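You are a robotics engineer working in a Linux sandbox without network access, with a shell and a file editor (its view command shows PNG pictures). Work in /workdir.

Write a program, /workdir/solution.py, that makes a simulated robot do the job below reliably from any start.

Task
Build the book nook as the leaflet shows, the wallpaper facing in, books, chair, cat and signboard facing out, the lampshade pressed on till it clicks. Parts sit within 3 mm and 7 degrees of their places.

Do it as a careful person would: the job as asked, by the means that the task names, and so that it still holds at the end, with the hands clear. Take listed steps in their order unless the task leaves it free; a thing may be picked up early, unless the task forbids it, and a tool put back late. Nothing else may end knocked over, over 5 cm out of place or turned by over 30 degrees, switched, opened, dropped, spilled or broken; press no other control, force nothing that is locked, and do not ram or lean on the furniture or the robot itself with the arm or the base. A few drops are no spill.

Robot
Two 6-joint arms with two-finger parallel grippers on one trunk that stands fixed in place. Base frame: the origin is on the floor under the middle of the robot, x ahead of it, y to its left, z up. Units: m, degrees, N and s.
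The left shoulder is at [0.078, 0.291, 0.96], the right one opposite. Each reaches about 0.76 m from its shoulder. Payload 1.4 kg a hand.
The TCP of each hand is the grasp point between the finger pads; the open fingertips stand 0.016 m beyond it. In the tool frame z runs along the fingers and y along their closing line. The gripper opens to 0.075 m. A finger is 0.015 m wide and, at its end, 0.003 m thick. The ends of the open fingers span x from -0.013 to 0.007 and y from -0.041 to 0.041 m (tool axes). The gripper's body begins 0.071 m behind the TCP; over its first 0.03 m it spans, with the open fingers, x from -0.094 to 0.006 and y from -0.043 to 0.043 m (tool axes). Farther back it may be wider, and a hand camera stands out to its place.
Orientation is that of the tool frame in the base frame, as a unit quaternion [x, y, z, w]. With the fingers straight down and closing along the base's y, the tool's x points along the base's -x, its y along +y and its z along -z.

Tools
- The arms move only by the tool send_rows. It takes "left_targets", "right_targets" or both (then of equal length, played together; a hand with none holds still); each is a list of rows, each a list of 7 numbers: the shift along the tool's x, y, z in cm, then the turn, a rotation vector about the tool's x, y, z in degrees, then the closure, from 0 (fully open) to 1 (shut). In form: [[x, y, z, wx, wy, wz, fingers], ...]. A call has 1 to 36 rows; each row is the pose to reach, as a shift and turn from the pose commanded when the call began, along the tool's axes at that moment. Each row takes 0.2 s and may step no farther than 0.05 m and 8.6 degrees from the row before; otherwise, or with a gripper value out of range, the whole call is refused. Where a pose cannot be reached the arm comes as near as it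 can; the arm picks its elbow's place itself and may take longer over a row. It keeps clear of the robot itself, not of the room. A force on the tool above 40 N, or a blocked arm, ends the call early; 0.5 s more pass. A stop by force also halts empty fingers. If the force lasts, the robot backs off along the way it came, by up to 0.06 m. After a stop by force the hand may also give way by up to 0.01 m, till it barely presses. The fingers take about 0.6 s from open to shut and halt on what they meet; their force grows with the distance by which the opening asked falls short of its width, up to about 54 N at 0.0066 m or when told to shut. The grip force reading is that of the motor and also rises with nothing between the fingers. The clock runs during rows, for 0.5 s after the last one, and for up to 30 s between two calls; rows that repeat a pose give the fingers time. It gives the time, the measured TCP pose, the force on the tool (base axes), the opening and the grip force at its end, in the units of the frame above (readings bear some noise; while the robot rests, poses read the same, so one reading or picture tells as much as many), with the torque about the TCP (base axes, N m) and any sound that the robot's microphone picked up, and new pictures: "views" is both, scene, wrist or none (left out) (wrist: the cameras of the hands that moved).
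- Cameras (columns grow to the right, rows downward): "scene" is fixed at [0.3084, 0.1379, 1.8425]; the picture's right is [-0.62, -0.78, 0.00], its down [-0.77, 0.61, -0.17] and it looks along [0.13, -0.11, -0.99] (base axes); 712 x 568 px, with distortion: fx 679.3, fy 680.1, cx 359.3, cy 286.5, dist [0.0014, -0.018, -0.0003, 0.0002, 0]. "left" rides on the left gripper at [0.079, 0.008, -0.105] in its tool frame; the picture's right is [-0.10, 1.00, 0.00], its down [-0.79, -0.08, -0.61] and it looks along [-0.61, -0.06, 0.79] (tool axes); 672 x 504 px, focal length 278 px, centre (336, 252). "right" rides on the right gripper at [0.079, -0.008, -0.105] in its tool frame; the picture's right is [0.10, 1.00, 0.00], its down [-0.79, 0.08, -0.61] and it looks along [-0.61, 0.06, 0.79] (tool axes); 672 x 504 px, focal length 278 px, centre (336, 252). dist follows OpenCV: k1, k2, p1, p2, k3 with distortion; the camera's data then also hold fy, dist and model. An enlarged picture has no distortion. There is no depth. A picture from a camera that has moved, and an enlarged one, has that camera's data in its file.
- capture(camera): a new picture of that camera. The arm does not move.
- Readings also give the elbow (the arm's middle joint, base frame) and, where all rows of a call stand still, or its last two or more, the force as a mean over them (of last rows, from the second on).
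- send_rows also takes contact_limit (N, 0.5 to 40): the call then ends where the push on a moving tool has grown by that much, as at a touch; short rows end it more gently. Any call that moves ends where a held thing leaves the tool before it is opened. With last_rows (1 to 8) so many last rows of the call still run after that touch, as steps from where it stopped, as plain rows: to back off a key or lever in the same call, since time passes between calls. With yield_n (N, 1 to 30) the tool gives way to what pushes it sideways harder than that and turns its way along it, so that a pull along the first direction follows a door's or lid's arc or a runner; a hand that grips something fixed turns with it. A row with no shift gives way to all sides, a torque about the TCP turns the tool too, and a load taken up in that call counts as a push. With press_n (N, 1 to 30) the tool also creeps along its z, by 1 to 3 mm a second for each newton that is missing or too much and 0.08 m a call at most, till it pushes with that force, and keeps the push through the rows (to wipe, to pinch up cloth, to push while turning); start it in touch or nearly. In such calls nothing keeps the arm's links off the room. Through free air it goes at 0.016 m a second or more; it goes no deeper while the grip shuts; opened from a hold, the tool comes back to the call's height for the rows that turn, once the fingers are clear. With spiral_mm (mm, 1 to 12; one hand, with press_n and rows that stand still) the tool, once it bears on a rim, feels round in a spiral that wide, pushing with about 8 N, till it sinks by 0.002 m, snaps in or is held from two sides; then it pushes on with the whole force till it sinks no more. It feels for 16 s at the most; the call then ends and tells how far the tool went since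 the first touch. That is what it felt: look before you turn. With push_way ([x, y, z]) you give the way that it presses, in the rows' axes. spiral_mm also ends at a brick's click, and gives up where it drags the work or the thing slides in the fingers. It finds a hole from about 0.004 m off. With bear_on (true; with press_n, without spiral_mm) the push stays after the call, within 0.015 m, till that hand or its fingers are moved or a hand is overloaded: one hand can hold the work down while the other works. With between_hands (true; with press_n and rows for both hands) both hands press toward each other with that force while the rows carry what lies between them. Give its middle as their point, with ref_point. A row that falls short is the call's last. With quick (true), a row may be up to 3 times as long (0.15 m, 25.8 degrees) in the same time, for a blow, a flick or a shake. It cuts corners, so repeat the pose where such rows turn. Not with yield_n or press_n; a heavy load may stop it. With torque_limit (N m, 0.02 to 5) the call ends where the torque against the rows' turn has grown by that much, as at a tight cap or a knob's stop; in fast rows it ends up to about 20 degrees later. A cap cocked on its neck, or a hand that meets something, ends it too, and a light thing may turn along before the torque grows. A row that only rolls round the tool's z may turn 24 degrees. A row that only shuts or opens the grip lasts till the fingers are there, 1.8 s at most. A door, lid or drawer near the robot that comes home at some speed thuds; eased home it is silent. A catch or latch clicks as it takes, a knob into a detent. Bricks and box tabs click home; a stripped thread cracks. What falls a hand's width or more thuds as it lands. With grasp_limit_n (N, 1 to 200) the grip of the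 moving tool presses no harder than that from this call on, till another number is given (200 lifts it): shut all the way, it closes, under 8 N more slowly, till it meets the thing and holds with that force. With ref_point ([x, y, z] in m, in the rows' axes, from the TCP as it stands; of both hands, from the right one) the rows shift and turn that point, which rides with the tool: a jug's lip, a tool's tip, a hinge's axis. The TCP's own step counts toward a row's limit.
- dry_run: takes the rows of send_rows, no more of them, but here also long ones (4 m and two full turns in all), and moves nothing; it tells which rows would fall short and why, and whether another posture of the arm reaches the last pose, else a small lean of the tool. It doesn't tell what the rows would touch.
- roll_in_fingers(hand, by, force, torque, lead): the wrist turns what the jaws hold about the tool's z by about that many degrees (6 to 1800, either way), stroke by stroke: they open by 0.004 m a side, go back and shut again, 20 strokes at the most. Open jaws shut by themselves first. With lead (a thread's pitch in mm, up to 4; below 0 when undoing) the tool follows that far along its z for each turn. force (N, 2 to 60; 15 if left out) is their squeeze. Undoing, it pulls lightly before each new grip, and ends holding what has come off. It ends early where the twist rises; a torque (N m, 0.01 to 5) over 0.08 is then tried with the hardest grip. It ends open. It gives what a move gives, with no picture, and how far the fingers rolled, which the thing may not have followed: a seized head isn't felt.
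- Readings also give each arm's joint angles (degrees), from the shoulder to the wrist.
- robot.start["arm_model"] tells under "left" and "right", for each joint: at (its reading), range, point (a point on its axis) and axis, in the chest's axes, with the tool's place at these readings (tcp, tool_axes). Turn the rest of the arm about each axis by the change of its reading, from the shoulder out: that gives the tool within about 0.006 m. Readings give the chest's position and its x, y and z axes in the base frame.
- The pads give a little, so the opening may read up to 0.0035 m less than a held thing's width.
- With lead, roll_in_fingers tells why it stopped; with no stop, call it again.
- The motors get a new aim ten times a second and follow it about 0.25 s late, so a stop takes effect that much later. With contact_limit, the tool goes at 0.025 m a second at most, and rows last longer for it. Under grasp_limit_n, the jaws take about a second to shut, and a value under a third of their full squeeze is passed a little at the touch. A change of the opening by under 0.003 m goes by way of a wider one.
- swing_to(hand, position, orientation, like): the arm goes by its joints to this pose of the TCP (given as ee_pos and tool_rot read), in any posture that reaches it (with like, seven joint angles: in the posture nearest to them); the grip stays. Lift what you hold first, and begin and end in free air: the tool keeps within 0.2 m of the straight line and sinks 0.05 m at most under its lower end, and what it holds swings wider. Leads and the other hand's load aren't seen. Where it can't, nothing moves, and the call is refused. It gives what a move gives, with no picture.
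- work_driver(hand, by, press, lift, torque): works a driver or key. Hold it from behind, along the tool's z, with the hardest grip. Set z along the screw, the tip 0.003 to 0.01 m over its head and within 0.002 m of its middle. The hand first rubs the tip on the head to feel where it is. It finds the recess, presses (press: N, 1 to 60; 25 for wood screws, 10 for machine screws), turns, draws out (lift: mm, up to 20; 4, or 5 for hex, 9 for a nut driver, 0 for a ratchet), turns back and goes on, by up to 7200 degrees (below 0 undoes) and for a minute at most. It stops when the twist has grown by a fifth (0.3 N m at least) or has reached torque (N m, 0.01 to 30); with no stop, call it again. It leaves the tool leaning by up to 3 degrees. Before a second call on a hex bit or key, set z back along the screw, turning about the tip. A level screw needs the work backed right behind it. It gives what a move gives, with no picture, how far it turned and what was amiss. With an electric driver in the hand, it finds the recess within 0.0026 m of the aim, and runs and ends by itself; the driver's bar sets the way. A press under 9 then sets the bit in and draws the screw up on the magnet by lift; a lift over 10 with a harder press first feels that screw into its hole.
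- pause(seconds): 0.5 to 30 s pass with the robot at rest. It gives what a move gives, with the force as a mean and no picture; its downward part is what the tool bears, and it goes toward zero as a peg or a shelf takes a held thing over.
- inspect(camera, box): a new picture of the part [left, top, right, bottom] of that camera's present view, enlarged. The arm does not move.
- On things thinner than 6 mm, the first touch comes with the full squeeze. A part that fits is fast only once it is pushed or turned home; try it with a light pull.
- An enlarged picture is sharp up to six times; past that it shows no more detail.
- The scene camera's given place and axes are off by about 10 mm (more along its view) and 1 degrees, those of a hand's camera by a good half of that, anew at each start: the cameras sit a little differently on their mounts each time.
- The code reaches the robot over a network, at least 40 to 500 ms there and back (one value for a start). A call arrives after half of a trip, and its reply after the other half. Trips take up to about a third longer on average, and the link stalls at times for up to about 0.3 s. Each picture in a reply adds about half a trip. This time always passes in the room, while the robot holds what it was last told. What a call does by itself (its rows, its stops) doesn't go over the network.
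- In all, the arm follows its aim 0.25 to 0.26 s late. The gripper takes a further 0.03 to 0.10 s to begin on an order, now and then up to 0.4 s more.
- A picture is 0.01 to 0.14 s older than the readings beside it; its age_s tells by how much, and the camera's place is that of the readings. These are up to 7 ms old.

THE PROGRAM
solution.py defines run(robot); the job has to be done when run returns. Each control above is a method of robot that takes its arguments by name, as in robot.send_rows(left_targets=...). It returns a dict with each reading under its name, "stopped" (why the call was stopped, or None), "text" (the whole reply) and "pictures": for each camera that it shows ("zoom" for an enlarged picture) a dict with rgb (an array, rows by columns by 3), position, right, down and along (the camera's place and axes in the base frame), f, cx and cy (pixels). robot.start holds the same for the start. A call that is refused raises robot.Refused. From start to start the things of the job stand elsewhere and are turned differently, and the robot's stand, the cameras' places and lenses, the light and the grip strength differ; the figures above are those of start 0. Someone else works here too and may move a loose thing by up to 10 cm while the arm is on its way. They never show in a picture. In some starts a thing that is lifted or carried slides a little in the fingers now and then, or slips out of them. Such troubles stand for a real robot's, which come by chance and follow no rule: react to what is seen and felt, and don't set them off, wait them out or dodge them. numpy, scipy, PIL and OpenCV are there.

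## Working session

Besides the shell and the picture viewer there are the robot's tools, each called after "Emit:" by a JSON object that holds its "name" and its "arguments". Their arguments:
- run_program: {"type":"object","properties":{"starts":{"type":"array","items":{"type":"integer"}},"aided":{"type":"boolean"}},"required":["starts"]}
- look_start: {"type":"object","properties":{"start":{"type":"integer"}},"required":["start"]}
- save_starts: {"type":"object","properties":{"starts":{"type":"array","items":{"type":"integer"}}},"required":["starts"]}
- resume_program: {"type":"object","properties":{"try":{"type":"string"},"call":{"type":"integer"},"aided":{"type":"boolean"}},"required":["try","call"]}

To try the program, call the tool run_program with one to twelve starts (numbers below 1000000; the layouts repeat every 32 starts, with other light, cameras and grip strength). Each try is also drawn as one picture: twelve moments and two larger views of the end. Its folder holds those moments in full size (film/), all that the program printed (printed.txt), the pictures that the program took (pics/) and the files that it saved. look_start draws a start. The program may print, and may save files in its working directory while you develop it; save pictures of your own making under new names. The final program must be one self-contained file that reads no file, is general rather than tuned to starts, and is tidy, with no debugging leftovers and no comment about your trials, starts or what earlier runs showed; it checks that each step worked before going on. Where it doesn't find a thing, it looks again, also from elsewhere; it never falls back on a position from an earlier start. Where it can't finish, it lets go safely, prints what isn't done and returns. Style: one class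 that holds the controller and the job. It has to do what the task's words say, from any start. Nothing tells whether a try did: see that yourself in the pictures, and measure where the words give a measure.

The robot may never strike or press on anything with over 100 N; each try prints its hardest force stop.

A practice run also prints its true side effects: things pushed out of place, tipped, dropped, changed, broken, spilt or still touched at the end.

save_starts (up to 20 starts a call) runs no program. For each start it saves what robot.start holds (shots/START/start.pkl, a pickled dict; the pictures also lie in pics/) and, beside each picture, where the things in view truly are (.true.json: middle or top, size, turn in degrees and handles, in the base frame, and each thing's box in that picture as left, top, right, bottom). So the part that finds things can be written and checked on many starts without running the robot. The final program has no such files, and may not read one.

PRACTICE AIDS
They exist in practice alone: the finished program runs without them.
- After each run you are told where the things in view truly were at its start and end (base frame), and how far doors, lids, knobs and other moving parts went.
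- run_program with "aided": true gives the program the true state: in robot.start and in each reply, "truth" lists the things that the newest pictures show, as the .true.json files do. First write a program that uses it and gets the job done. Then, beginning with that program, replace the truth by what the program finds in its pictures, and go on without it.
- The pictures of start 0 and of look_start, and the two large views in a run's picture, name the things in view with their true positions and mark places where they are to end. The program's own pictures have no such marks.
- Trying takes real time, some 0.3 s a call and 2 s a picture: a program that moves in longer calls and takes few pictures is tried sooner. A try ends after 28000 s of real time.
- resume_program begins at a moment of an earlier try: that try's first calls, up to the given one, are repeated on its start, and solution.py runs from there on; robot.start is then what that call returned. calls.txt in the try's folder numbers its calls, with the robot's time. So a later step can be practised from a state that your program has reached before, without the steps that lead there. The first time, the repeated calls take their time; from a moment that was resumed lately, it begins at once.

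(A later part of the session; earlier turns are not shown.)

```bash
cd /workdir && ls -la . src exp tmp | head -120 && wc -l src/*.py && cat mk.sh && cat src/geom.py
```

```text
.:
total 108
drwxr-xr-x 10 agent agent  4096 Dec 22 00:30 .
drwxr-xr-x 22 root  root   4096 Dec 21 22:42 ..
drwxr-xr-x  2 agent agent  4096 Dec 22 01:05 __pycache__
drwxr-xr-x  2 agent agent  4096 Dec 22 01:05 exp
-rwxr-xr-x  1 agent agent   240 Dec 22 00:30 mk.sh
drwxr-xr-x  2 agent agent  4096 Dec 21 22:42 pics
drwxr-xr-x 27 agent agent  4096 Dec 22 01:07 runs
drwxr-xr-x 14 agent agent  4096 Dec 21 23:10 shots
-rw-r--r--  1 agent agent 63056 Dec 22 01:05 solution.py
drwxr-xr-x  2 agent agent  4096 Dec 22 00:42 src
drwxr-xr-x  3 agent agent  4096 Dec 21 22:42 start0
drwxr-xr-x  2 agent agent  4096 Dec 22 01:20 tmp

exp:
total 60
drwxr-xr-x  2 agent agent 4096 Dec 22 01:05 .
drwxr-xr-x 10 agent agent 4096 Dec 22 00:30 ..
-rw-r--r--  1 agent agent 3450 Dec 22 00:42 dbg.py
-rw-r--r--  1 agent agent 2056 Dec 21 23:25 e2.py
-rw-r--r--  1 agent agent 4173 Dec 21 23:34 e3.py
-rw-r--r--  1 agent agent 1282 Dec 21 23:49 e4.py
-rw-r--r--  1 agent agent 2863 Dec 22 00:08 e5.py
-rw-r--r--  1 agent agent  868 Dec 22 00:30 e6.py
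-rw-r--r--  1 agent agent 3155 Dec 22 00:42 e7.py
-rw-r--r--  1 agent agent  661 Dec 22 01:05 e8.py
-rw-r--r--  1 agent agent 4477 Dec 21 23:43 kin.py
-rw-r--r--  1 agent agent 7964 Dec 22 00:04 par.py

src:
total 92
drwxr-xr-x  2 agent agent  4096 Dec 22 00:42 .
drwxr-xr-x 10 agent agent  4096 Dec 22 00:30 ..
-rw-r--r--  1 agent agent 11351 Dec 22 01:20 arm.py
-rw-r--r--  1 agent agent  4339 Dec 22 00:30 belief.py
-rw-r--r--  1 agent agent  8550 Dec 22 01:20 eyes.py
-rw-r--r--  1 agent agent  1724 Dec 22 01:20 geom.py
-rw-r--r--  1 agent agent  6921 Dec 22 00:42 job.py
-rw-r--r--  1 agent agent 13664 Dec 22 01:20 kit.py
-rw-r--r--  1 agent agent  6423 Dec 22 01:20 room.py
-rw-r--r--  1 agent agent 14900 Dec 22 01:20 vision.py

tmp:
total 112948
drwxr-xr-x  2 agent agent      4096 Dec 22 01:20 .
drwxr-xr-x 10 agent agent      4096 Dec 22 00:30 ..
-rw-r--r--  1 agent agent 103696974 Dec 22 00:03 V.pkl
-rw-r--r--  1 agent agent    590984 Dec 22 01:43 a.png
-rw-r--r--  1 agent agent    569610 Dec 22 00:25 b.png
-rw-r--r--  1 agent agent      1675 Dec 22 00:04 b1.py
-rw-r--r--  1 agent agent       851 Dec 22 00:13 b2.py
-rw-r--r--  1 agent agent      1276 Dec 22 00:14 b3.py
-rw-r--r--  1 agent agent       334 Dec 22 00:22 b4.py
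-rw-r--r--  1 agent agent      1362 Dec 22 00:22 b5.py
-rw-r--r--  1 agent agent      1570 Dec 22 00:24 b6.py
-rw-r--r--  1 agent agent      1426 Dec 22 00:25 b7.py
-rw-r--r--  1 agent agent      2424 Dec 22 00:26 b8.py
-rw-r--r--  1 agent agent     88355 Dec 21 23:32 cal.pkl
-rw-r--r--  1 agent agent       935 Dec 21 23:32 cal.py
-rw-r--r--  1 agent agent       563 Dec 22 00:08 cal10.txt
-rw-r--r--  1 agent agent      1234 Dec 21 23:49 e4.py
-rw-r--r--  1 agent agent       325 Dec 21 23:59 e4b.py
-rw-r--r--  1 agent agent      1892 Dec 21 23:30 f.py
-rw-r--r--  1 agent agent      1142 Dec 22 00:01 g.py
-rw-r--r--  1 agent agent       716 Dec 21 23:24 k.py
-rw-r--r--  1 agent agent      1506 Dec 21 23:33 kfit.py
-rw-r--r--  1 agent agent   3749241 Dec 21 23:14 leaf.png
-rw-r--r--  1 agent agent      5042 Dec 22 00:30 lib.py
-rw-r--r--  1 agent agent       532 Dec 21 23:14 m.py
-rw-r--r--  1 agent agent   3368570 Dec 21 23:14 m0.png
-rw-r--r--  1 agent agent   3430183 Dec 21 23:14 m1.png
-rw-r--r--  1 agent agent       793 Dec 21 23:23 mont.py
-rw-r--r--  1 agent agent      1571 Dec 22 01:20 new.py
-rw-r--r--  1 agent agent      1505 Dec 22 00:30 parts_old.py
-rw-r--r--  1 agent agent      1305 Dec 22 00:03 r1.py
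-rw-r--r--  1 agent agent       953 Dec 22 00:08 r2.py
-rw-r--r--  1 agent agent       778 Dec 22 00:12 r3.py
-rw-r--r--  1 agent agent       800 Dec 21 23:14 rect.py
-rw-r--r--  1 agent agent       370 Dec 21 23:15 t.py
-rw-r--r--  1 agent agent       749 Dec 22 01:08 t1.py
-rw-r--r--  1 agent agent       295 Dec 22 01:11 t2.py
-rw-r--r--  1 agent agent      2061 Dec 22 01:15 t3.py
-rw-r--r--  1 agent agent      1310 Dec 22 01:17 t4.py
-rw-r--r--  1 agent agent      1228 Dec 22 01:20 t5.py
-rw-r--r--  1 agent agent       352 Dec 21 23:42 v.py
-rw-r--r--  1 agent agent      1019 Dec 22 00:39 x.py
  221 src/arm.py
  106 src/belief.py
  151 src/eyes.py
   80 src/geom.py
  130 src/job.py
  245 src/kit.py
  124 src/room.py
  304 src/vision.py
 1361 total
#!/bin/bash
cat src/geom.py src/vision.py src/kit.py src/belief.py src/arm.py $(ls src/room.py src/eyes.py src/plan.py src/job.py 2>/dev/null) $(for e in "$@"; do echo exp/$e.py; done) > solution.py; python3 -m py_compile solution.py; date
import functools
import itertools
import math
from types import SimpleNamespace

import cv2
import numpy as np
from scipy.sparse.csgraph import dijkstra
from scipy.spatial import ConvexHull
from scipy.spatial.transform import Rotation

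RAD = math.pi / 180
MM = 0.001
UP = np.array([0.0, 0.0, 1.0])


def pose(rotation=None, position=(0, 0, 0)):
    T = np.eye(4)
    if rotation is not None:
        T[:3, :3] = rotation
    T[:3, 3] = position
    return T


def shift(x=0.0, y=0.0, z=0.0):
    return pose(None, (x, y, z))


def turn(axis, angle):
    c, s = math.cos(angle), math.sin(angle)
    i, j = (axis + 1) % 3, (axis + 2) % 3
    T = np.eye(4)
    T[i, i], T[i, j], T[j, i], T[j, j] = c, -s, s, c
    return T


def upright(x, y, z, yaw):
    return shift(x, y, z) @ turn(2, yaw)


def inv(T):
    return pose(T[:3, :3].T, -T[:3, :3].T @ T[:3, 3])


def apply(T, points):
    return np.asarray(points) @ T[:3, :3].T + T[:3, 3]


def from_vector(v):
    """Pose from a shift and a rotation vector."""
    return pose(cv2.Rodrigues(np.array(v[3:6], float))[0], v[:3])


def to_vector(T):
    return np.r_[T[:3, 3], Rotation.from_matrix(T[:3, :3]).as_rotvec()]


def blend(A, B, s):
    return A @ from_vector(s * to_vector(inv(A) @ B))


def yaw_of(T):
    return math.atan2(T[1, 0], T[0, 0])


def tilt_of(T):
    return math.acos(min(1.0, T[2, 2]))


def wrap(angle):
    return (angle + math.pi) % (2 * math.pi) - math.pi


def unit(v):
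    return v / np.maximum(np.linalg.norm(v, axis=-1, keepdims=True), 1e-12)


def tool_pose(position, heading, lean):
    """Fingers down and leaning toward the heading; the closing line stays level."""
    return shift(*position) @ turn(2, heading) @ turn(1, math.pi - lean)
```

```bash
cd /workdir && cat src/vision.py
```

```text
# ---------------------------------------------------------------- solids and pictures

UNKNOWN = (math.nan,) * 3


class Solid:
    """A convex piece, given by its corners in mm. Its paint is a colour, or a function of place and normal."""

    def __init__(self, corners, paint, outline=True):
        points = np.array(corners, float) * MM
        hull = ConvexHull(points)
        self.points, self.paint = points[hull.vertices], paint
        self.planes = hull.equations[np.unique(np.round(hull.equations, 5) + 0.0, axis=0, return_index=True)[1]]
        self.centre = (points.min(0) + points.max(0)) / 2
        self.radius = np.linalg.norm(points - self.centre, axis=1).max()
        edges = []
        for face, (tri, others) in enumerate(zip(hull.simplices, hull.neighbors)):
            for k, other in enumerate(others):
                n, m = hull.equations[face, :3], hull.equations[other, :3]
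                if outline and other > face and n @ m < 0.9999:
                    edges.append([points[tri[k - 1]], points[tri[k - 2]], n, m])
        self.edges = np.array(edges).reshape(-1, 4, 3)

    def colours(self, points, normals):
        return self.paint(points / MM, normals) if callable(self.paint) else self.paint


def box(xs, ys, zs, paint, outline=True):
    return Solid([(x, y, z) for x in xs for y in ys for z in zs], paint, outline)


def lathe(profile, paint, at=(0, 0), sides=24, outline=True):
    """A convex solid of revolution through the (radius, height) pairs."""
    a = np.arange(sides) * 2 * math.pi / sides
    grow = 2 / (1 + math.cos(math.pi / sides))
    return Solid([(at[0] + grow * r * c, at[1] + grow * r * s, z)
                  for r, z in profile for c, s in zip(np.cos(a), np.sin(a))], paint, outline)


def rectangle(x, y, width, height):
    return np.array([(-1, -1), (1, -1), (1, 1), (-1, 1), (-1, -1)]) * (width / 2, height / 2) + (x, y)


def ellipse(x, y, a, b):
    t = np.linspace(0, 2 * math.pi, 65)
    return np.c_[x + a * np.cos(t), y + b * np.sin(t)]


def marks(lines, axis, level, side):
    """Lines drawn on the face at this level of an axis, which looks to this side, as edges."""
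    normal = side * np.eye(3)[axis]
    lines = [np.insert(np.array(line, float), axis, level, axis=1) * MM for line in lines]
    return np.array([[a, b, normal, normal] for line in lines for a, b in zip(line, line[1:])])


class Shape:
    def __init__(self, solids, *drawn):
        self.solids = solids
        self.edges = np.concatenate([s.edges for s in solids] + list(drawn))
        bend = (self.edges[:, 2] * self.edges[:, 3]).sum(1)
        self.crease = (bend < 0.85) | (bend > 0.99999)
        self.points = np.concatenate([s.points for s in solids])
        self.low, self.high = self.points.min(0), self.points.max(0)
        self.corners = np.array([(x, y, z) for x in (self.low[0], self.high[0]) for y in (self.low[1], self.high[1])
                                 for z in (self.low[2], self.high[2])])
        self.centres = np.array([s.centre for s in solids])
        self.radii = np.array([s.radius for s in solids])


def shape_cloud(shape):
    """Points along the edges of a shape, some 5 mm apart."""
    ends = np.concatenate([solid.edges[:, :2] for solid in shape.solids])
    points = np.concatenate([np.linspace(a, b, int(np.linalg.norm(b - a) / (5 * MM)) + 2) for a, b in ends] + [shape.points])
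    return points[np.unique(np.round(points / (4 * MM)), axis=0, return_index=True)[1]]


class Body:
    def __init__(self, shape, at, name=""):
        self.shape, self.pose, self.name = shape, at, name


def cast(eye, rays, bodies, shrink=0.0):
    """Distance, colour and normal of what each ray meets first."""
    depth = np.full(len(rays), np.inf)
    colour, normal = np.full((len(rays), 3), np.nan), np.zeros((len(rays), 3))
    for body in bodies:
        R = body.pose[:3, :3]
        origin, ways = (eye - body.pose[:3, 3]) @ R, rays @ R
        to = body.shape.centres - origin
        near = (to ** 2).sum(1)[:, None] - (to @ ways.T) ** 2 < body.shape.radii[:, None] ** 2
        for k in np.flatnonzero(near.any(1)):
            solid, i = body.shape.solids[k], np.flatnonzero(near[k])
            slope = ways[i] @ solid.planes[:, :3].T
            t = -(solid.planes[:, :3] @ origin + solid.planes[:, 3] + shrink) / np.where(slope == 0, 1e-12, slope)
            entries = np.where(slope < 0, t, -np.inf)
            face, enter = entries.argmax(1), entries.max(1)
            hit = (enter > 0) & (enter < np.where(slope >= 0, t, np.inf).min(1)) & (enter < depth[i])
            if hit.any():
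                i, n = i[hit], solid.planes[face[hit], :3]
                depth[i], normal[i] = enter[hit], n @ R.T
                colour[i] = solid.colours(origin + ways[i] * enter[hit, None], n)
    return depth, colour, normal


def logs(rgb):
    return np.log(np.asarray(rgb, np.float32) + 8)


def chroma(log_rgb):
    return log_rgb[..., ::2] - log_rgb[..., 1:2]


class View:
    """A picture and the pose of its camera (x right, y down, z along the view)."""

    def __init__(self, picture, at=None, balance=(0, 0, 0)):
        self.rgb = picture["rgb"]
        axes = np.array([picture["right"], picture["down"], picture["along"]]).T
        self.given = pose(Rotation.from_matrix(axes).as_matrix(), picture["position"])
        self.pose = self.given if at is None else at
        self.f = np.array([picture["f"], picture.get("fy", picture["f"])])
        self.centre = np.array([picture["cx"], picture["cy"]]) - 0.5
        self.size = np.array(self.rgb.shape[1::-1])
        self.balance = np.array(balance, np.float32)
        self.smooth = cv2.GaussianBlur(self.rgb.astype(np.float32), (0, 0), 0.6)

    @property
    def eye(self):
        return self.pose[:3, 3]

    def project(self, points):
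        c = (points - self.eye) @ self.pose[:3, :3]
        return c[..., :2] / np.maximum(c[..., 2:], 1e-3) * self.f + self.centre

    def rays(self, pixels):
        d = (np.asarray(pixels) - self.centre) / self.f
        return unit(np.concatenate([d, np.ones_like(d[..., :1])], -1)) @ self.pose[:3, :3].T

    def on_level(self, pixels, z):
        rays = self.rays(pixels)
        return self.eye + rays * (z - self.eye[2]) / rays[..., 2:]

    def inside(self, pixels, margin=3):
        return ((pixels > margin) & (pixels < self.size - 1 - margin)).all(-1)

    def sample(self, pixels):
        p = pixels.astype(np.float32)
        return cv2.remap(self.smooth, p[..., 0], p[..., 1], cv2.INTER_LINEAR, borderMode=cv2.BORDER_REPLICATE)


def visible_edges(view, targets, others, most):
    """Points on the edges that the view should show: place, pixel, image normal and the colours on both sides."""
    ends = []
    for body in targets:
        edges = body.shape.edges
        sight = unit(apply(inv(body.pose), view.eye) - edges[:, 0])
        one, two = (sight * edges[:, 2]).sum(1), (sight * edges[:, 3]).sum(1)
        keep = (one * two < 0) | (body.shape.crease & (np.minimum(one, two) > 0.12))
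        ends.append(apply(body.pose, edges[keep, :2]))
    ends = np.concatenate(ends)
    middle = np.maximum((ends.mean(1) - view.eye) @ view.pose[:3, 2], 0.04)
    sight = unit(ends.mean(1) - view.eye)
    length = np.linalg.norm(np.cross(ends[:, 1] - ends[:, 0], sight), axis=1) * view.f[0] / middle
    total = np.cumsum(length)
    s = np.arange(2, total[-1] if len(total) else 0, 4.0)
    k = np.searchsorted(total, s)
    way = ends[k, 1] - ends[k, 0]
    points = ends[k, 1] - way * ((total[k] - s) / length[k])[:, None]
    keep = np.flatnonzero(view.inside(view.project(points)) & ((points - view.eye) @ view.pose[:3, 2] > 0.03))
    keep = keep[np.linspace(0, len(keep) - 1, min(len(keep), most)).astype(int)]
    points, way = points[keep], unit(way[keep])
    bodies = list(targets) + list(others)
    distance = np.linalg.norm(points - view.eye, axis=1)
    keep = cast(view.eye, unit(points - view.eye), bodies, 0.12 * MM)[0] > distance
    points, way, distance = points[keep], way[keep], distance[keep]
    pixels = view.project(points)
    along = unit(view.project(points + way * 1e-5) - pixels)
    across = along[:, ::-1] * (-1, 1)
    depth, colour, normal = (a.reshape(2, len(points), *a.shape[1:]) for a in cast(
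        view.eye, view.rays(np.concatenate([pixels - 2 * across, pixels + 2 * across])), bodies))
    step = 25 * distance / view.f[0]
    same = ((np.nan_to_num(colour[0]) == np.nan_to_num(colour[1])).all(1) & ((normal[0] * normal[1]).sum(1) > 0.9)
            & (np.abs(np.minimum(depth, 9)[0] - np.minimum(depth, 9)[1]) < step))
    keep = ~same & (depth.min(0) > distance - step)
    return points[keep], pixels[keep], across[keep], colour[:, keep]


def edge_candidates(view, pixels, across, colours, reach):
    """Where, across each expected edge, the picture has steps, and how well each fits the expected colours."""
    s = np.arange(-reach - 4, reach + 5)
    line = pixels[:, None] + across[:, None] * s[:, None]
    along = across[:, None, ::-1] * (1, -1)
    rgb = sum(view.sample(line + along * t) for t in (-2.4, -1.2, 0, 1.2, 2.4)) / 5
    level = logs(rgb) + view.balance
    slope = np.linalg.norm(rgb[:, 4:-2] - rgb[:, 2:-4], axis=2)
    before, at, after = slope[:, :-2], slope[:, 1:-1], slope[:, 2:]
    peak = (at >= before) & (at > after) & view.inside(line[:, 4:-4], 1)
    offset = s[4:-4] + 0.5 * (before - after) / np.minimum(before - 2 * at + after, -1e-6)
    contrast = at / (rgb[:, 4:-4].mean(2) + 40)
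    weight = peak * contrast ** 2 / (contrast ** 2 + 0.16 ** 2)
    for seen, wanted in ((level[:, 1:-7], colours[0]), (level[:, 7:-1], colours[1])):
        spread = 0.2 ** 2 + (4 * np.exp(-seen.mean(2))) ** 2
        miss = ((chroma(seen) - chroma(logs(wanted))[:, None]) ** 2).sum(2) / spread
        miss += (np.maximum(np.abs(seen.mean(2) - logs(wanted).mean(1)[:, None]) - 0.6, 0) / 0.35) ** 2
        weight = weight * np.where(np.isnan(miss), 0.7, 0.25 + 0.75 * np.exp(-0.5 * miss))
    best = np.argsort(-weight, axis=1)[:, :2 + reach // 3]
    weight = np.take_along_axis(weight, best, 1)
    return np.where(weight > 0, np.take_along_axis(offset, best, 1), 1e3), weight


class Fit:
    """Lays bodies, as one rigid group, onto the edges in pictures.

    The unknown is a small shift and turn in the given frame, with the spread expected beforehand (six
    deviations or a covariance). Afterwards: motion (base frame), covariance, support (share of the edges
    that were found) and count (edge points in sight).
    """

    def __init__(self, targets, sights, frame, spread, most=700):
        self.sights, self.frame, self.most = sights, frame, most
        self.starts = [(body.shape, body.pose) for body in targets]
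        spread = np.array(spread, float)
        self.covariance = np.diag(spread ** 2) if spread.ndim == 1 else spread
        self.prior = np.linalg.inv(self.covariance)
        self.vector = np.zeros(6)
        self.support, self.count, self.evidence = 0.0, 0, np.zeros((6, 6))

    @property
    def motion(self):
        return self.frame @ from_vector(self.vector) @ inv(self.frame)

    def gather(self, reach):
        motion = self.motion
        frame = motion @ self.frame
        targets = [Body(shape, motion @ at) for shape, at in self.starts]
        rows, offsets, weights = [], [], []
        for view, others in self.sights:
            points, pixels, across, colours = visible_edges(view, targets, others, self.most)
            if len(points):
                offset, weight = edge_candidates(view, pixels, across, colours, reach)
                c = (points - view.eye) @ view.pose[:3, :3]
                g = across * view.f / c[:, 2:]
                g = np.c_[g, -(g * c[:, :2]).sum(1) / c[:, 2]] @ view.pose[:3, :3].T
                rows.append(np.c_[g, np.cross(points - frame[:3, 3], g)] @ np.kron(np.eye(2), self.frame[:3, :3]))
                offsets.append(offset)
                weights.append(weight)
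        self.count = sum(map(len, rows))
        return [np.concatenate(a) for a in (rows, offsets, weights)] if self.count >= 12 else None

    @staticmethod
    def match(found, step, sigma):
        rows, offsets, weights = found
        return weights * np.exp(-0.5 * ((offsets - (rows @ step)[:, None]) / sigma) ** 2)

    def descend(self, found, step, sigmas):
        rows, offsets, _ = found
        for sigma in sigmas:
            match = self.match(found, step, sigma)
            total = match.sum(1) + 0.08
            trust = min(1.0, 150 / len(rows)) / max(sigma, 0.7) ** 2
            self.evidence = trust * rows.T @ (rows * (match.sum(1) / total)[:, None])
            pull = trust * rows.T @ ((match * offsets).sum(1) / total)
            step = np.linalg.solve(self.evidence + self.prior, pull - self.prior @ self.vector)
        return step

    def merit(self, found, step, sigma):
        v = self.vector + step
        return 60 * np.log(1 + self.match(found, step, sigma).max(1) / 0.15).mean() - 0.5 * v @ self.prior @ v

    def search(self, reach):
        """Tries the shifts that move the outline by up to so many pixels, and refines the best few."""
        found = self.gather(int(reach * 1.2) + 3)
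        if found:
            rows = found[0]
            root = np.linalg.cholesky(self.covariance)
            gain, axes = np.linalg.eigh(root.T @ rows.T @ rows @ root / len(rows))
            axes, gain = root @ axes[:, -3:], np.sqrt(2 * np.maximum(gain[-3:], 1e-9))
            pitch = max(2.0, reach / 7)
            ticks = [np.arange(-n, n + 1) * pitch / g for g in gain for n in [int(min(reach, 3 * g) / pitch)]]
            ticks[0] = ticks[0][np.abs(ticks[0]) * gain[0] < 3.5 * pitch]
            steps = np.stack(np.meshgrid(*ticks), -1).reshape(-1, 3) @ axes.T
            few = [a[::max(1, len(rows) // 150)] for a in found]
            order = list(np.argsort([-self.merit(few, step, 0.8 * pitch) for step in steps]))
            tried = []
            while order and len(tried) < 5:
                first = steps[order[0]]
                tried.append(self.descend(found, first, np.geomspace(1.2 * pitch, 1.0, 14)))
                order = [k for k in order if np.sqrt(np.mean((few[0] @ (steps[k] - first)) ** 2)) > 1.2 * pitch]
            self.vector = self.vector + max(tried, key=lambda step: self.merit(found, step, 1.2))
        return self.refine()

    def refine(self, rounds=((7, 2.5), (4, 1.2))):
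        for reach, sigma in rounds:
            found = self.gather(reach)
            if not found:
                self.support = 0.0
                return self
            step = self.descend(found, np.zeros(6), np.geomspace(sigma, 0.8, 8))
            self.vector = self.vector + step
            self.support = float(np.minimum(self.match(found, step, 1.0).max(1) / 0.25, 1).mean())
        self.covariance = np.linalg.inv(self.evidence + self.prior)
        return self
```

```bash
cd /workdir && cat src/kit.py
```

```text
# ---------------------------------------------------------------- the kit, in mm; the front of a part is its -y

TABLE_Z = 0.74
PLY, SLOT, TAB, PEG, BOARD, SHELF = 4.9, 5.4, 9.0, 4.5, 15.0, 30.0
MAT, OAK, BIRCH, CHAR, CUT = (125, 150, 120), (210, 155, 87), (215, 175, 118), (38, 30, 22), (85, 65, 50)
BRASS, WALNUT, OCHRE, BLACK = (115, 95, 25), (82, 60, 43), (160, 115, 42), (30, 30, 30)
FLOOR_PEGS = [(-56, 43), (-20, 43), (56, 42), (10, 14), (30, 14), (-28, -8), (20, -28)]


def peg(x, y, z, paint=(190, 150, 100)):
    return lathe([(2.5, z), (2.5, z + 2.4), (1.9, z + 3.8), (0.8, z + PEG)], paint, (x, y), 12)


def coat(ground, axis, side, *areas, rest=None):
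    """Paint with convex areas of other colours on the faces that look to this side of an axis."""
    def paint(points, normals):
        colour = np.tile(np.array(ground, float), (len(points), 1))
        flat = np.delete(points, axis, axis=1)
        for line, shade in areas:
            way, to = np.diff(line, axis=0), flat[:, None] - line[:-1]
            colour[(way[:, 0] * to[..., 1] >= way[:, 1] * to[..., 0]).all(1)] = shade
        away = normals[:, axis] * side < 0.5
        colour[away] = ground if rest is None else rest(normals[away])
        return colour
    return paint


def plywood(ground=(150, 115, 70), *areas):
    return coat(ground, 1, -1, *areas, rest=lambda n: np.where(n[:, 1:2] > 0.5, (150, 115, 70), CUT))


def plate(outline, paint):
    return Solid([(x, y, z) for x, z in outline for y in (-PLY / 2, PLY / 2)], paint)


def mirrored(outline):
    return [(side * x, z) for x, z in outline for side in (-1, 1)]


def tab(x, width, z=0.0, length=-TAB):
    end = z + length
    half = [(width / 2, z), (width / 2, end - math.copysign(1.3, length)), (width / 2 - 1.3, end)]
    return plate(np.array(mirrored(half)) + (x, 0), plywood())


def rounded(width, low, high, radius):
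    corners = ((1, high - radius), (-1, high - radius), (-1, low + radius), (1, low + radius))
    line = [(side * (width / 2 - radius) + radius * math.cos(a), z + radius * math.sin(a))
            for k, (side, z) in enumerate(corners) for a in (k + np.arange(5) / 4) * math.pi / 2]
    return np.array(line + line[:1])


def cushion(xs, ys, zs, radius=3.1):
    a = np.radians([0, 30, 60, 90])
    ways = np.array([(math.cos(u) * math.cos(v), math.sin(u) * math.cos(v), math.sin(v)) for u in a for v in a])
    return Solid(np.concatenate([(x, y, z) + radius * (ways - 1) * (i, j, k) for x, i in zip(xs, (-1, 1))
                                 for y, j in zip(ys, (-1, 1)) for z, k in zip(zs, (-1, 1))]), OCHRE)


def tube(path, radius, paint):
    ball = radius * unit(np.array([way for way in np.ndindex(3, 3, 3) if way != (1, 1, 1)]) - 1.0)
    return [Solid(np.r_[ball + (a[0], 0, a[1]), ball + (b[0], 0, b[1])], paint) for a, b in zip(path, path[1:])]


def board(length, width, colour, areas=(), pegs=()):
    """A floor plate or rack: a dark cut edge over a paler base."""
    xs, ys = (-length / 2, length / 2), (-width / 2, width / 2)
    top = box(xs, ys, (-10, 0), coat(colour, 2, 1, *areas, rest=lambda n: CHAR))
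    solids = [top, box(xs, ys, (-BOARD, -10), UNKNOWN, False)] + [peg(x, y, 0) for x, y in pegs]
    return Shape(solids, *([marks([line for line, _ in areas], 2, 0, 1)] if areas else []))


def floor_shape():
    red = (187, 76, 61)
    rug = [(ellipse(7, -10, 46 - inset, 36 - inset), colour) for inset, colour in
           ((0, red), (4.1, (245, 220, 160)), (5.8, red), (9.5, (85, 105, 105)), (12.4, red))]
    slots = [(x, 60, 20.9, SLOT) for x in (-40, 40)] + [(x, y, SLOT, 20.9) for x in (-75, 75) for y in (-35, 35)]
    slots += [(-50, -46, 16.9, SLOT), (20, -60, 12.9, SLOT), (56, -60, 12.9, SLOT)]
    return board(170, 140, OAK, rug + [(rectangle(*slot), CHAR) for slot in slots], FLOOR_PEGS)


def shelf_shape(colour, pegs):
    books = rectangle(0, 17.05, 51, 19.9)
    case = box((-28, 28), (-9.95, 9.95), (0, SHELF), coat(colour, 1, -1, (books, UNKNOWN)))
    return Shape([case] + [peg(x, 0, SHELF) for x in pegs], marks([books], 1, -9.95, -1))


def turned(colour, *profiles, top=None, sides=24):
    return Shape([lathe(profile, colour, sides=sides) for profile in profiles] + ([top] if top else []))


def chair_shape():
    return Shape([box((-18.1, 18.1), (-15, 15), (0, 5.5), (60, 42, 30)), cushion((-17, 17), (8.2, 16.1), (5.5, 42)),
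                  cushion((-12.1, 12.1), (-16, 9.2), (5.5, 16)), cushion((-19.1, -12.1), (-15, 12.3), (5.5, 25.2)),
                  cushion((12.1, 19.1), (-15, 12.3), (5.5, 25.2))])


def plant_shape():
    return Shape([lathe([(6.75, 0), (8.4, 11.2), (7.5, 11.9)], (105, 60, 38)),
                  lathe([(6, 12), (8.3, 15.6), (8.3, 19.1), (7.2, 21.2), (3.5, 24.3)], (80, 120, 60), sides=16)])


def teapot_shape():
    china = (185, 188, 172)
    belly = lathe([(6.8, 0), (8.45, 5), (8, 9.9), (5, 13.5), (2, 16.1)], china)
    return Shape([belly] + tube([(-7, 4), (-11.8, 5), (-11.8, 11), (-6, 12)], 1, china)
                 + tube([(7, 5), (11, 7), (12.7, 12.2)], 1.3, china))


def wall_shape(width, tabs, paper, frame, inner, top_tabs=(-45, 45)):
    areas = [(rectangle(0, 17, width + 2, 36), (65, 45, 25)), frame, inner]
    solids = [plate(rectangle(0, 60, width, 120), plywood(paper, *areas))]
    solids += [tab(x, 20) for x in (-tabs, tabs)] + [tab(x, 14, 120, 8) for x in top_tabs]
    return Shape(solids, marks([[(-width / 2, 35), (width / 2, 35)], frame[0], inner[0]], 1, -PLY / 2, -1))


def sign_shape():
    ink, lines = (38, 32, 42), [rounded(96 - 2 * inset, inset, 26 - inset, 4.2 - inset / 2) for inset in (1.45, 2.5)]
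    face = plate(rounded(96, 0, 26, 4.2), plywood(ink, (lines[0], (130, 110, 70)), (lines[1], ink)))
    return Shape([face, tab(0, 30)], marks(lines, 1, -PLY / 2, -1))


def railing_shape():
    paint = plywood((125, 102, 65))
    bars = [(0, 2.6, 56, 5.2), (0, 23.6, 56, 5)] + [(x, 13.15, 5, 15.9) for x in (-13, 0, 13)]
    bars += [(x, 13.15, 4.5, 15.9) for x in (-25.75, 25.75)]
    return Shape([plate(rectangle(*bar), paint) for bar in bars] + [tab(x, 12) for x in (-18, 18)])


def cat_shape():
    belly = np.maximum(ellipse(0, 8, 5.1, 9), (-9, 0))
    paint = plywood((150, 92, 35), (belly, (150, 138, 112)))
    body = mirrored([(11.9, 0), (13.5, 8.2), (12.9, 13.9), (10.5, 20), (6.2, 24.5)])
    head = mirrored([(6.2, 24.5), (8.3, 27), (8.9, 29.8), (8.2, 35.9), (3.2, 37.3)])
    ears = [[(8.2 * side, 35.9), (8 * side, 41.9), (3.2 * side, 37.3)] for side in (-1, 1)]
    return Shape([plate(outline, paint) for outline in [body, head] + ears] + [tab(0, 16)],
                 marks([belly[np.r_[-10:0, 1:43]]], 1, -PLY / 2, -1))


def beam_shape():
    slots = [rectangle(x, 0, 5.5, 15.2) for x in (-75, 75)] + [rectangle(0, 0, 31, 5.5)]
    paint = coat((125, 90, 70), 2, 1, *[(slot, UNKNOWN) for slot in slots], rest=lambda n: (60, 42, 32))
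    return Shape([box((-85, 85), (-12, 12), (0, 8.8), paint)], marks(slots, 2, 8.8, 1))


def leaflet_shape():
    card = [(x, y + back, z) for x in (-210, 210) for y, z in ((0, 0), (148.5, 257.2)) for back in (0, 2)]
    prop = [(x, y, z) for x in (-208, 208) for y, z in ((5, 0), (175, 0), (150, 250))]
    return Shape([Solid(card, (215, 215, 195)), Solid(prop, UNKNOWN, False)])


PAD, TIP = np.array([-1.5, 0, 11]) * MM, np.array([2, 0, 15]) * MM
ALONG, ACROSS, AROUND = (0, 180), (90, 270), range(0, 360, 15)


def grips(point, width, headings=AROUND, skews=(0,), pad=PAD, extra=0.0):
    """Ways to take a part at a point where it is this wide. A skewed hand turns the part as it shuts."""
    return [SimpleNamespace(point=np.array(point) * MM, width=width * MM, heading=heading, skew=skew, pad=pad,
                            cost=extra + abs(skew) / 12) for heading in headings for skew in skews]


def peg_grips():
    pairs = [(np.array(a), np.array(b)) for a, b in itertools.combinations(FLOOR_PEGS, 2) if 30 < math.dist(a, b) < 55]
    return [grip for a, b in pairs for grip in grips((*(a + b) / 2, 1), math.dist(a, b) + 5,
            math.atan2(*(b - a)[::-1]) / RAD + np.array(ACROSS), pad=TIP, extra=np.linalg.norm(a + b) / 80)]


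class Kind:
    """A thing of the kit: its shape, the hand's poses to hold it, and its seat (x, y, z, turn) on the floor plate.

    Symmetry is how many of its turns look the same, 0 for a round part. Depth is how far it sinks into its seat.
    Holds of one family leave the part in the hand in the same way.
    """

    def __init__(self, name, shape, ways=(), seat=(0, 0, 0, 0), on=(), symmetry=1, depth=PEG):
        self.name, self.shape, self.on, self.symmetry, self.depth = name, shape, on, symmetry, depth * MM
        self.seat = upright(*np.array(seat[:3]) * MM, seat[3] * RAD)
        self.turns = np.array([turn(2, a * RAD) for a in range(0, 360, 360 // symmetry if symmetry else 15)])
        self.cloud = shape_cloud(shape)
        self.grips, holds, families, spans = [], [], [], []
        for grip, lean in itertools.product(ways, np.arange(-22.5, 56, 7.5)):
            hold = tool_pose(grip.point, (grip.heading + grip.skew) * RAD, lean * RAD) @ shift(*-grip.pad)
            self.grips.append(grip)
            holds.append(hold)
            families.append((*grip.point, grip.width, lean, grip.heading % (360 / symmetry) if symmetry else 0))
            spans.append(round(np.ptp(shape.points @ hold[:3, 1]), 3) if grip.skew else grip.width)
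        self.holds, self.spans = np.array(holds), np.array(spans)
        self.families = np.unique(np.array(families), axis=0, return_inverse=True)[1].ravel() if ways else None


def kit():
    """The leaflet, the two racks, the floor plate and then the parts in the leaflet's order."""
    skews = (0, -13, 13, -26, 26)
    shelf = grips((0, 0, 21), 20, ALONG, skews) + grips((0, 0, 21), 56, ACROSS, skews, extra=0.3)
    chair = grips((0, 0, 17), 38.2, ACROSS, skews) + grips((0, 0, 12), 32, ALONG, skews, extra=1)
    wall = [grip for x in (0, -25, 25) for grip in grips((x, 0, 107), PLY, ALONG, extra=abs(x) / 50)]
    lamp = turned(BRASS, [(9.8, 0), (9.8, 5.4), (4.45, 9)], [(4.45, 9), (4.45, 29.7)],
                  [(4.45, 29.7), (5.95, 34), (5.95, 47.5), (4.45, 52)], [(4.45, 52), (4.45, 62)],
                  top=peg(0, 0, 62, BRASS))
    shade = turned((205, 185, 135), [(13.7, 0), (13.3, 5), (9.2, 19.1)], sides=32)
    stool = turned((52, 98, 90), [(9.1, 0), (10.5, 12), (8, 15)])
    leg = turned(WALNUT, [(9.9, 0), (9.9, 5.6), (4.45, 9.1)], [(4.45, 9.1), (4.45, 11.3)],
                 [(4.45, 11.3), (6.5, 13.7), (6.5, 24)], top=peg(0, 0, 24))
    disc = turned((195, 155, 100), [(16.2, 0), (17, 8.6)], top=peg(0, 0, 8.6), sides=32)
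    window = wall_shape(144, 40, (125, 115, 85), (rectangle(33, 77, 46, 62), (40, 30, 22)),
                        (rectangle(33, 77, 40.4, 56.4), (80, 100, 115)), ())
    picture = wall_shape(125, 35, (35, 70, 45), (rectangle(-6.5, 78.8, 40, 42.5), (130, 85, 30)),
                         (rectangle(-6.5, 78.8, 34.6, 37.1), (130, 120, 95)))
    clock = wall_shape(125, 35, (115, 48, 36), (ellipse(0, 82, 16, 16), (45, 35, 25)),
                       (ellipse(0, 82, 13.6, 13.6), (170, 170, 145)))
    beam, side_walls = (beam_shape(), grips((0, 0, 7), 24, ALONG)), ("picture wall", "clock wall")
    teapot = grips((0, 0, 9), 16.9, [heading for heading in AROUND if not 50 < heading % 180 < 130])
    return [
        Kind("leaflet", leaflet_shape()),
        Kind("wall rack", board(160, 120, BIRCH)),
        Kind("small rack", board(260, 50, BIRCH)),
        Kind("floor", floor_shape(), peg_grips()),
        Kind("red shelf", shelf_shape((130, 52, 45), (-18, 18)), shelf, (-38, 43, 0, 0)),
        Kind("green shelf", shelf_shape((52, 92, 56), (-18, 18)), shelf, (-38, 43, SHELF, 0), ["red shelf"]),
        Kind("blue shelf", shelf_shape((48, 66, 102), (0,)), shelf, (-38, 43, 2 * SHELF, 0), ["green shelf"]),
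        Kind("pot plant", plant_shape(), grips((0, 0, 13), 17), (-38, 43, 3 * SHELF, 0), ["blue shelf"], 0),
        Kind("lamp stand", lamp, grips((0, 0, 40), 11.9), (56, 42, 0, 0), symmetry=0),
        Kind("lampshade", shade, grips((0, 0, 6), 27), (56, 42, 62, 0), ["lamp stand"], 0),
        Kind("armchair", chair_shape(), chair, (20, 14, 0, 0)),
        Kind("footstool", stool, grips((0, 0, 11), 21), (20, -28, 0, 0), symmetry=0),
        Kind("table leg", leg, grips((0, 0, 19), 13), (-28, -8, 0, 0), symmetry=0),
        Kind("table disc", disc, grips((0, 0, 7), 34), (-28, -8, 24, 0), ["table leg"], 0),
        Kind("teapot", teapot_shape(), teapot, (-28, -8, 32.6, 0), ["table disc"]),
        Kind("railing", railing_shape(), grips((0, 0, 18), PLY, ALONG), (38, -60, 0, 0), depth=TAB),
        Kind("cat", cat_shape(), grips((0, 0, 24), PLY, ALONG), (-50, -46, 0, 0), depth=TAB),
        Kind("window wall", window, wall, (0, 60, 0, 0), depth=TAB),
        Kind("picture wall", picture, wall, (-75, 0, 0, 90), depth=TAB),
        Kind("clock wall", clock, wall, (75, 0, 0, -90), depth=TAB),
        Kind("back beam", *beam, (0, 45, 120, 0), side_walls, 2, 8),
        Kind("front beam", *beam, (0, -45, 120, 0), side_walls, 2, 8),
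        Kind("signboard", sign_shape(), grips((0, 0, 16), PLY, ALONG), (0, -45, 128.8, 0), ["front beam"], depth=TAB),
    ]


RACKED = {"clock wall": ("wall rack", 0, -42), "picture wall": ("wall rack", 0, 0), "window wall": ("wall rack", 0, 42),
          "signboard": ("small rack", -70, 0), "railing": ("small rack", 35.5, 0), "cat": ("small rack", 107.5, 0)}
TABLE = Body(Shape([box((0, 1100), (-700, 900), (700, TABLE_Z / MM), MAT, False)]), np.eye(4))
ROBOT_STAND = Body(Shape([box((-100, 180), (-430, 430), (700, 835), UNKNOWN, False)]), np.eye(4))
```

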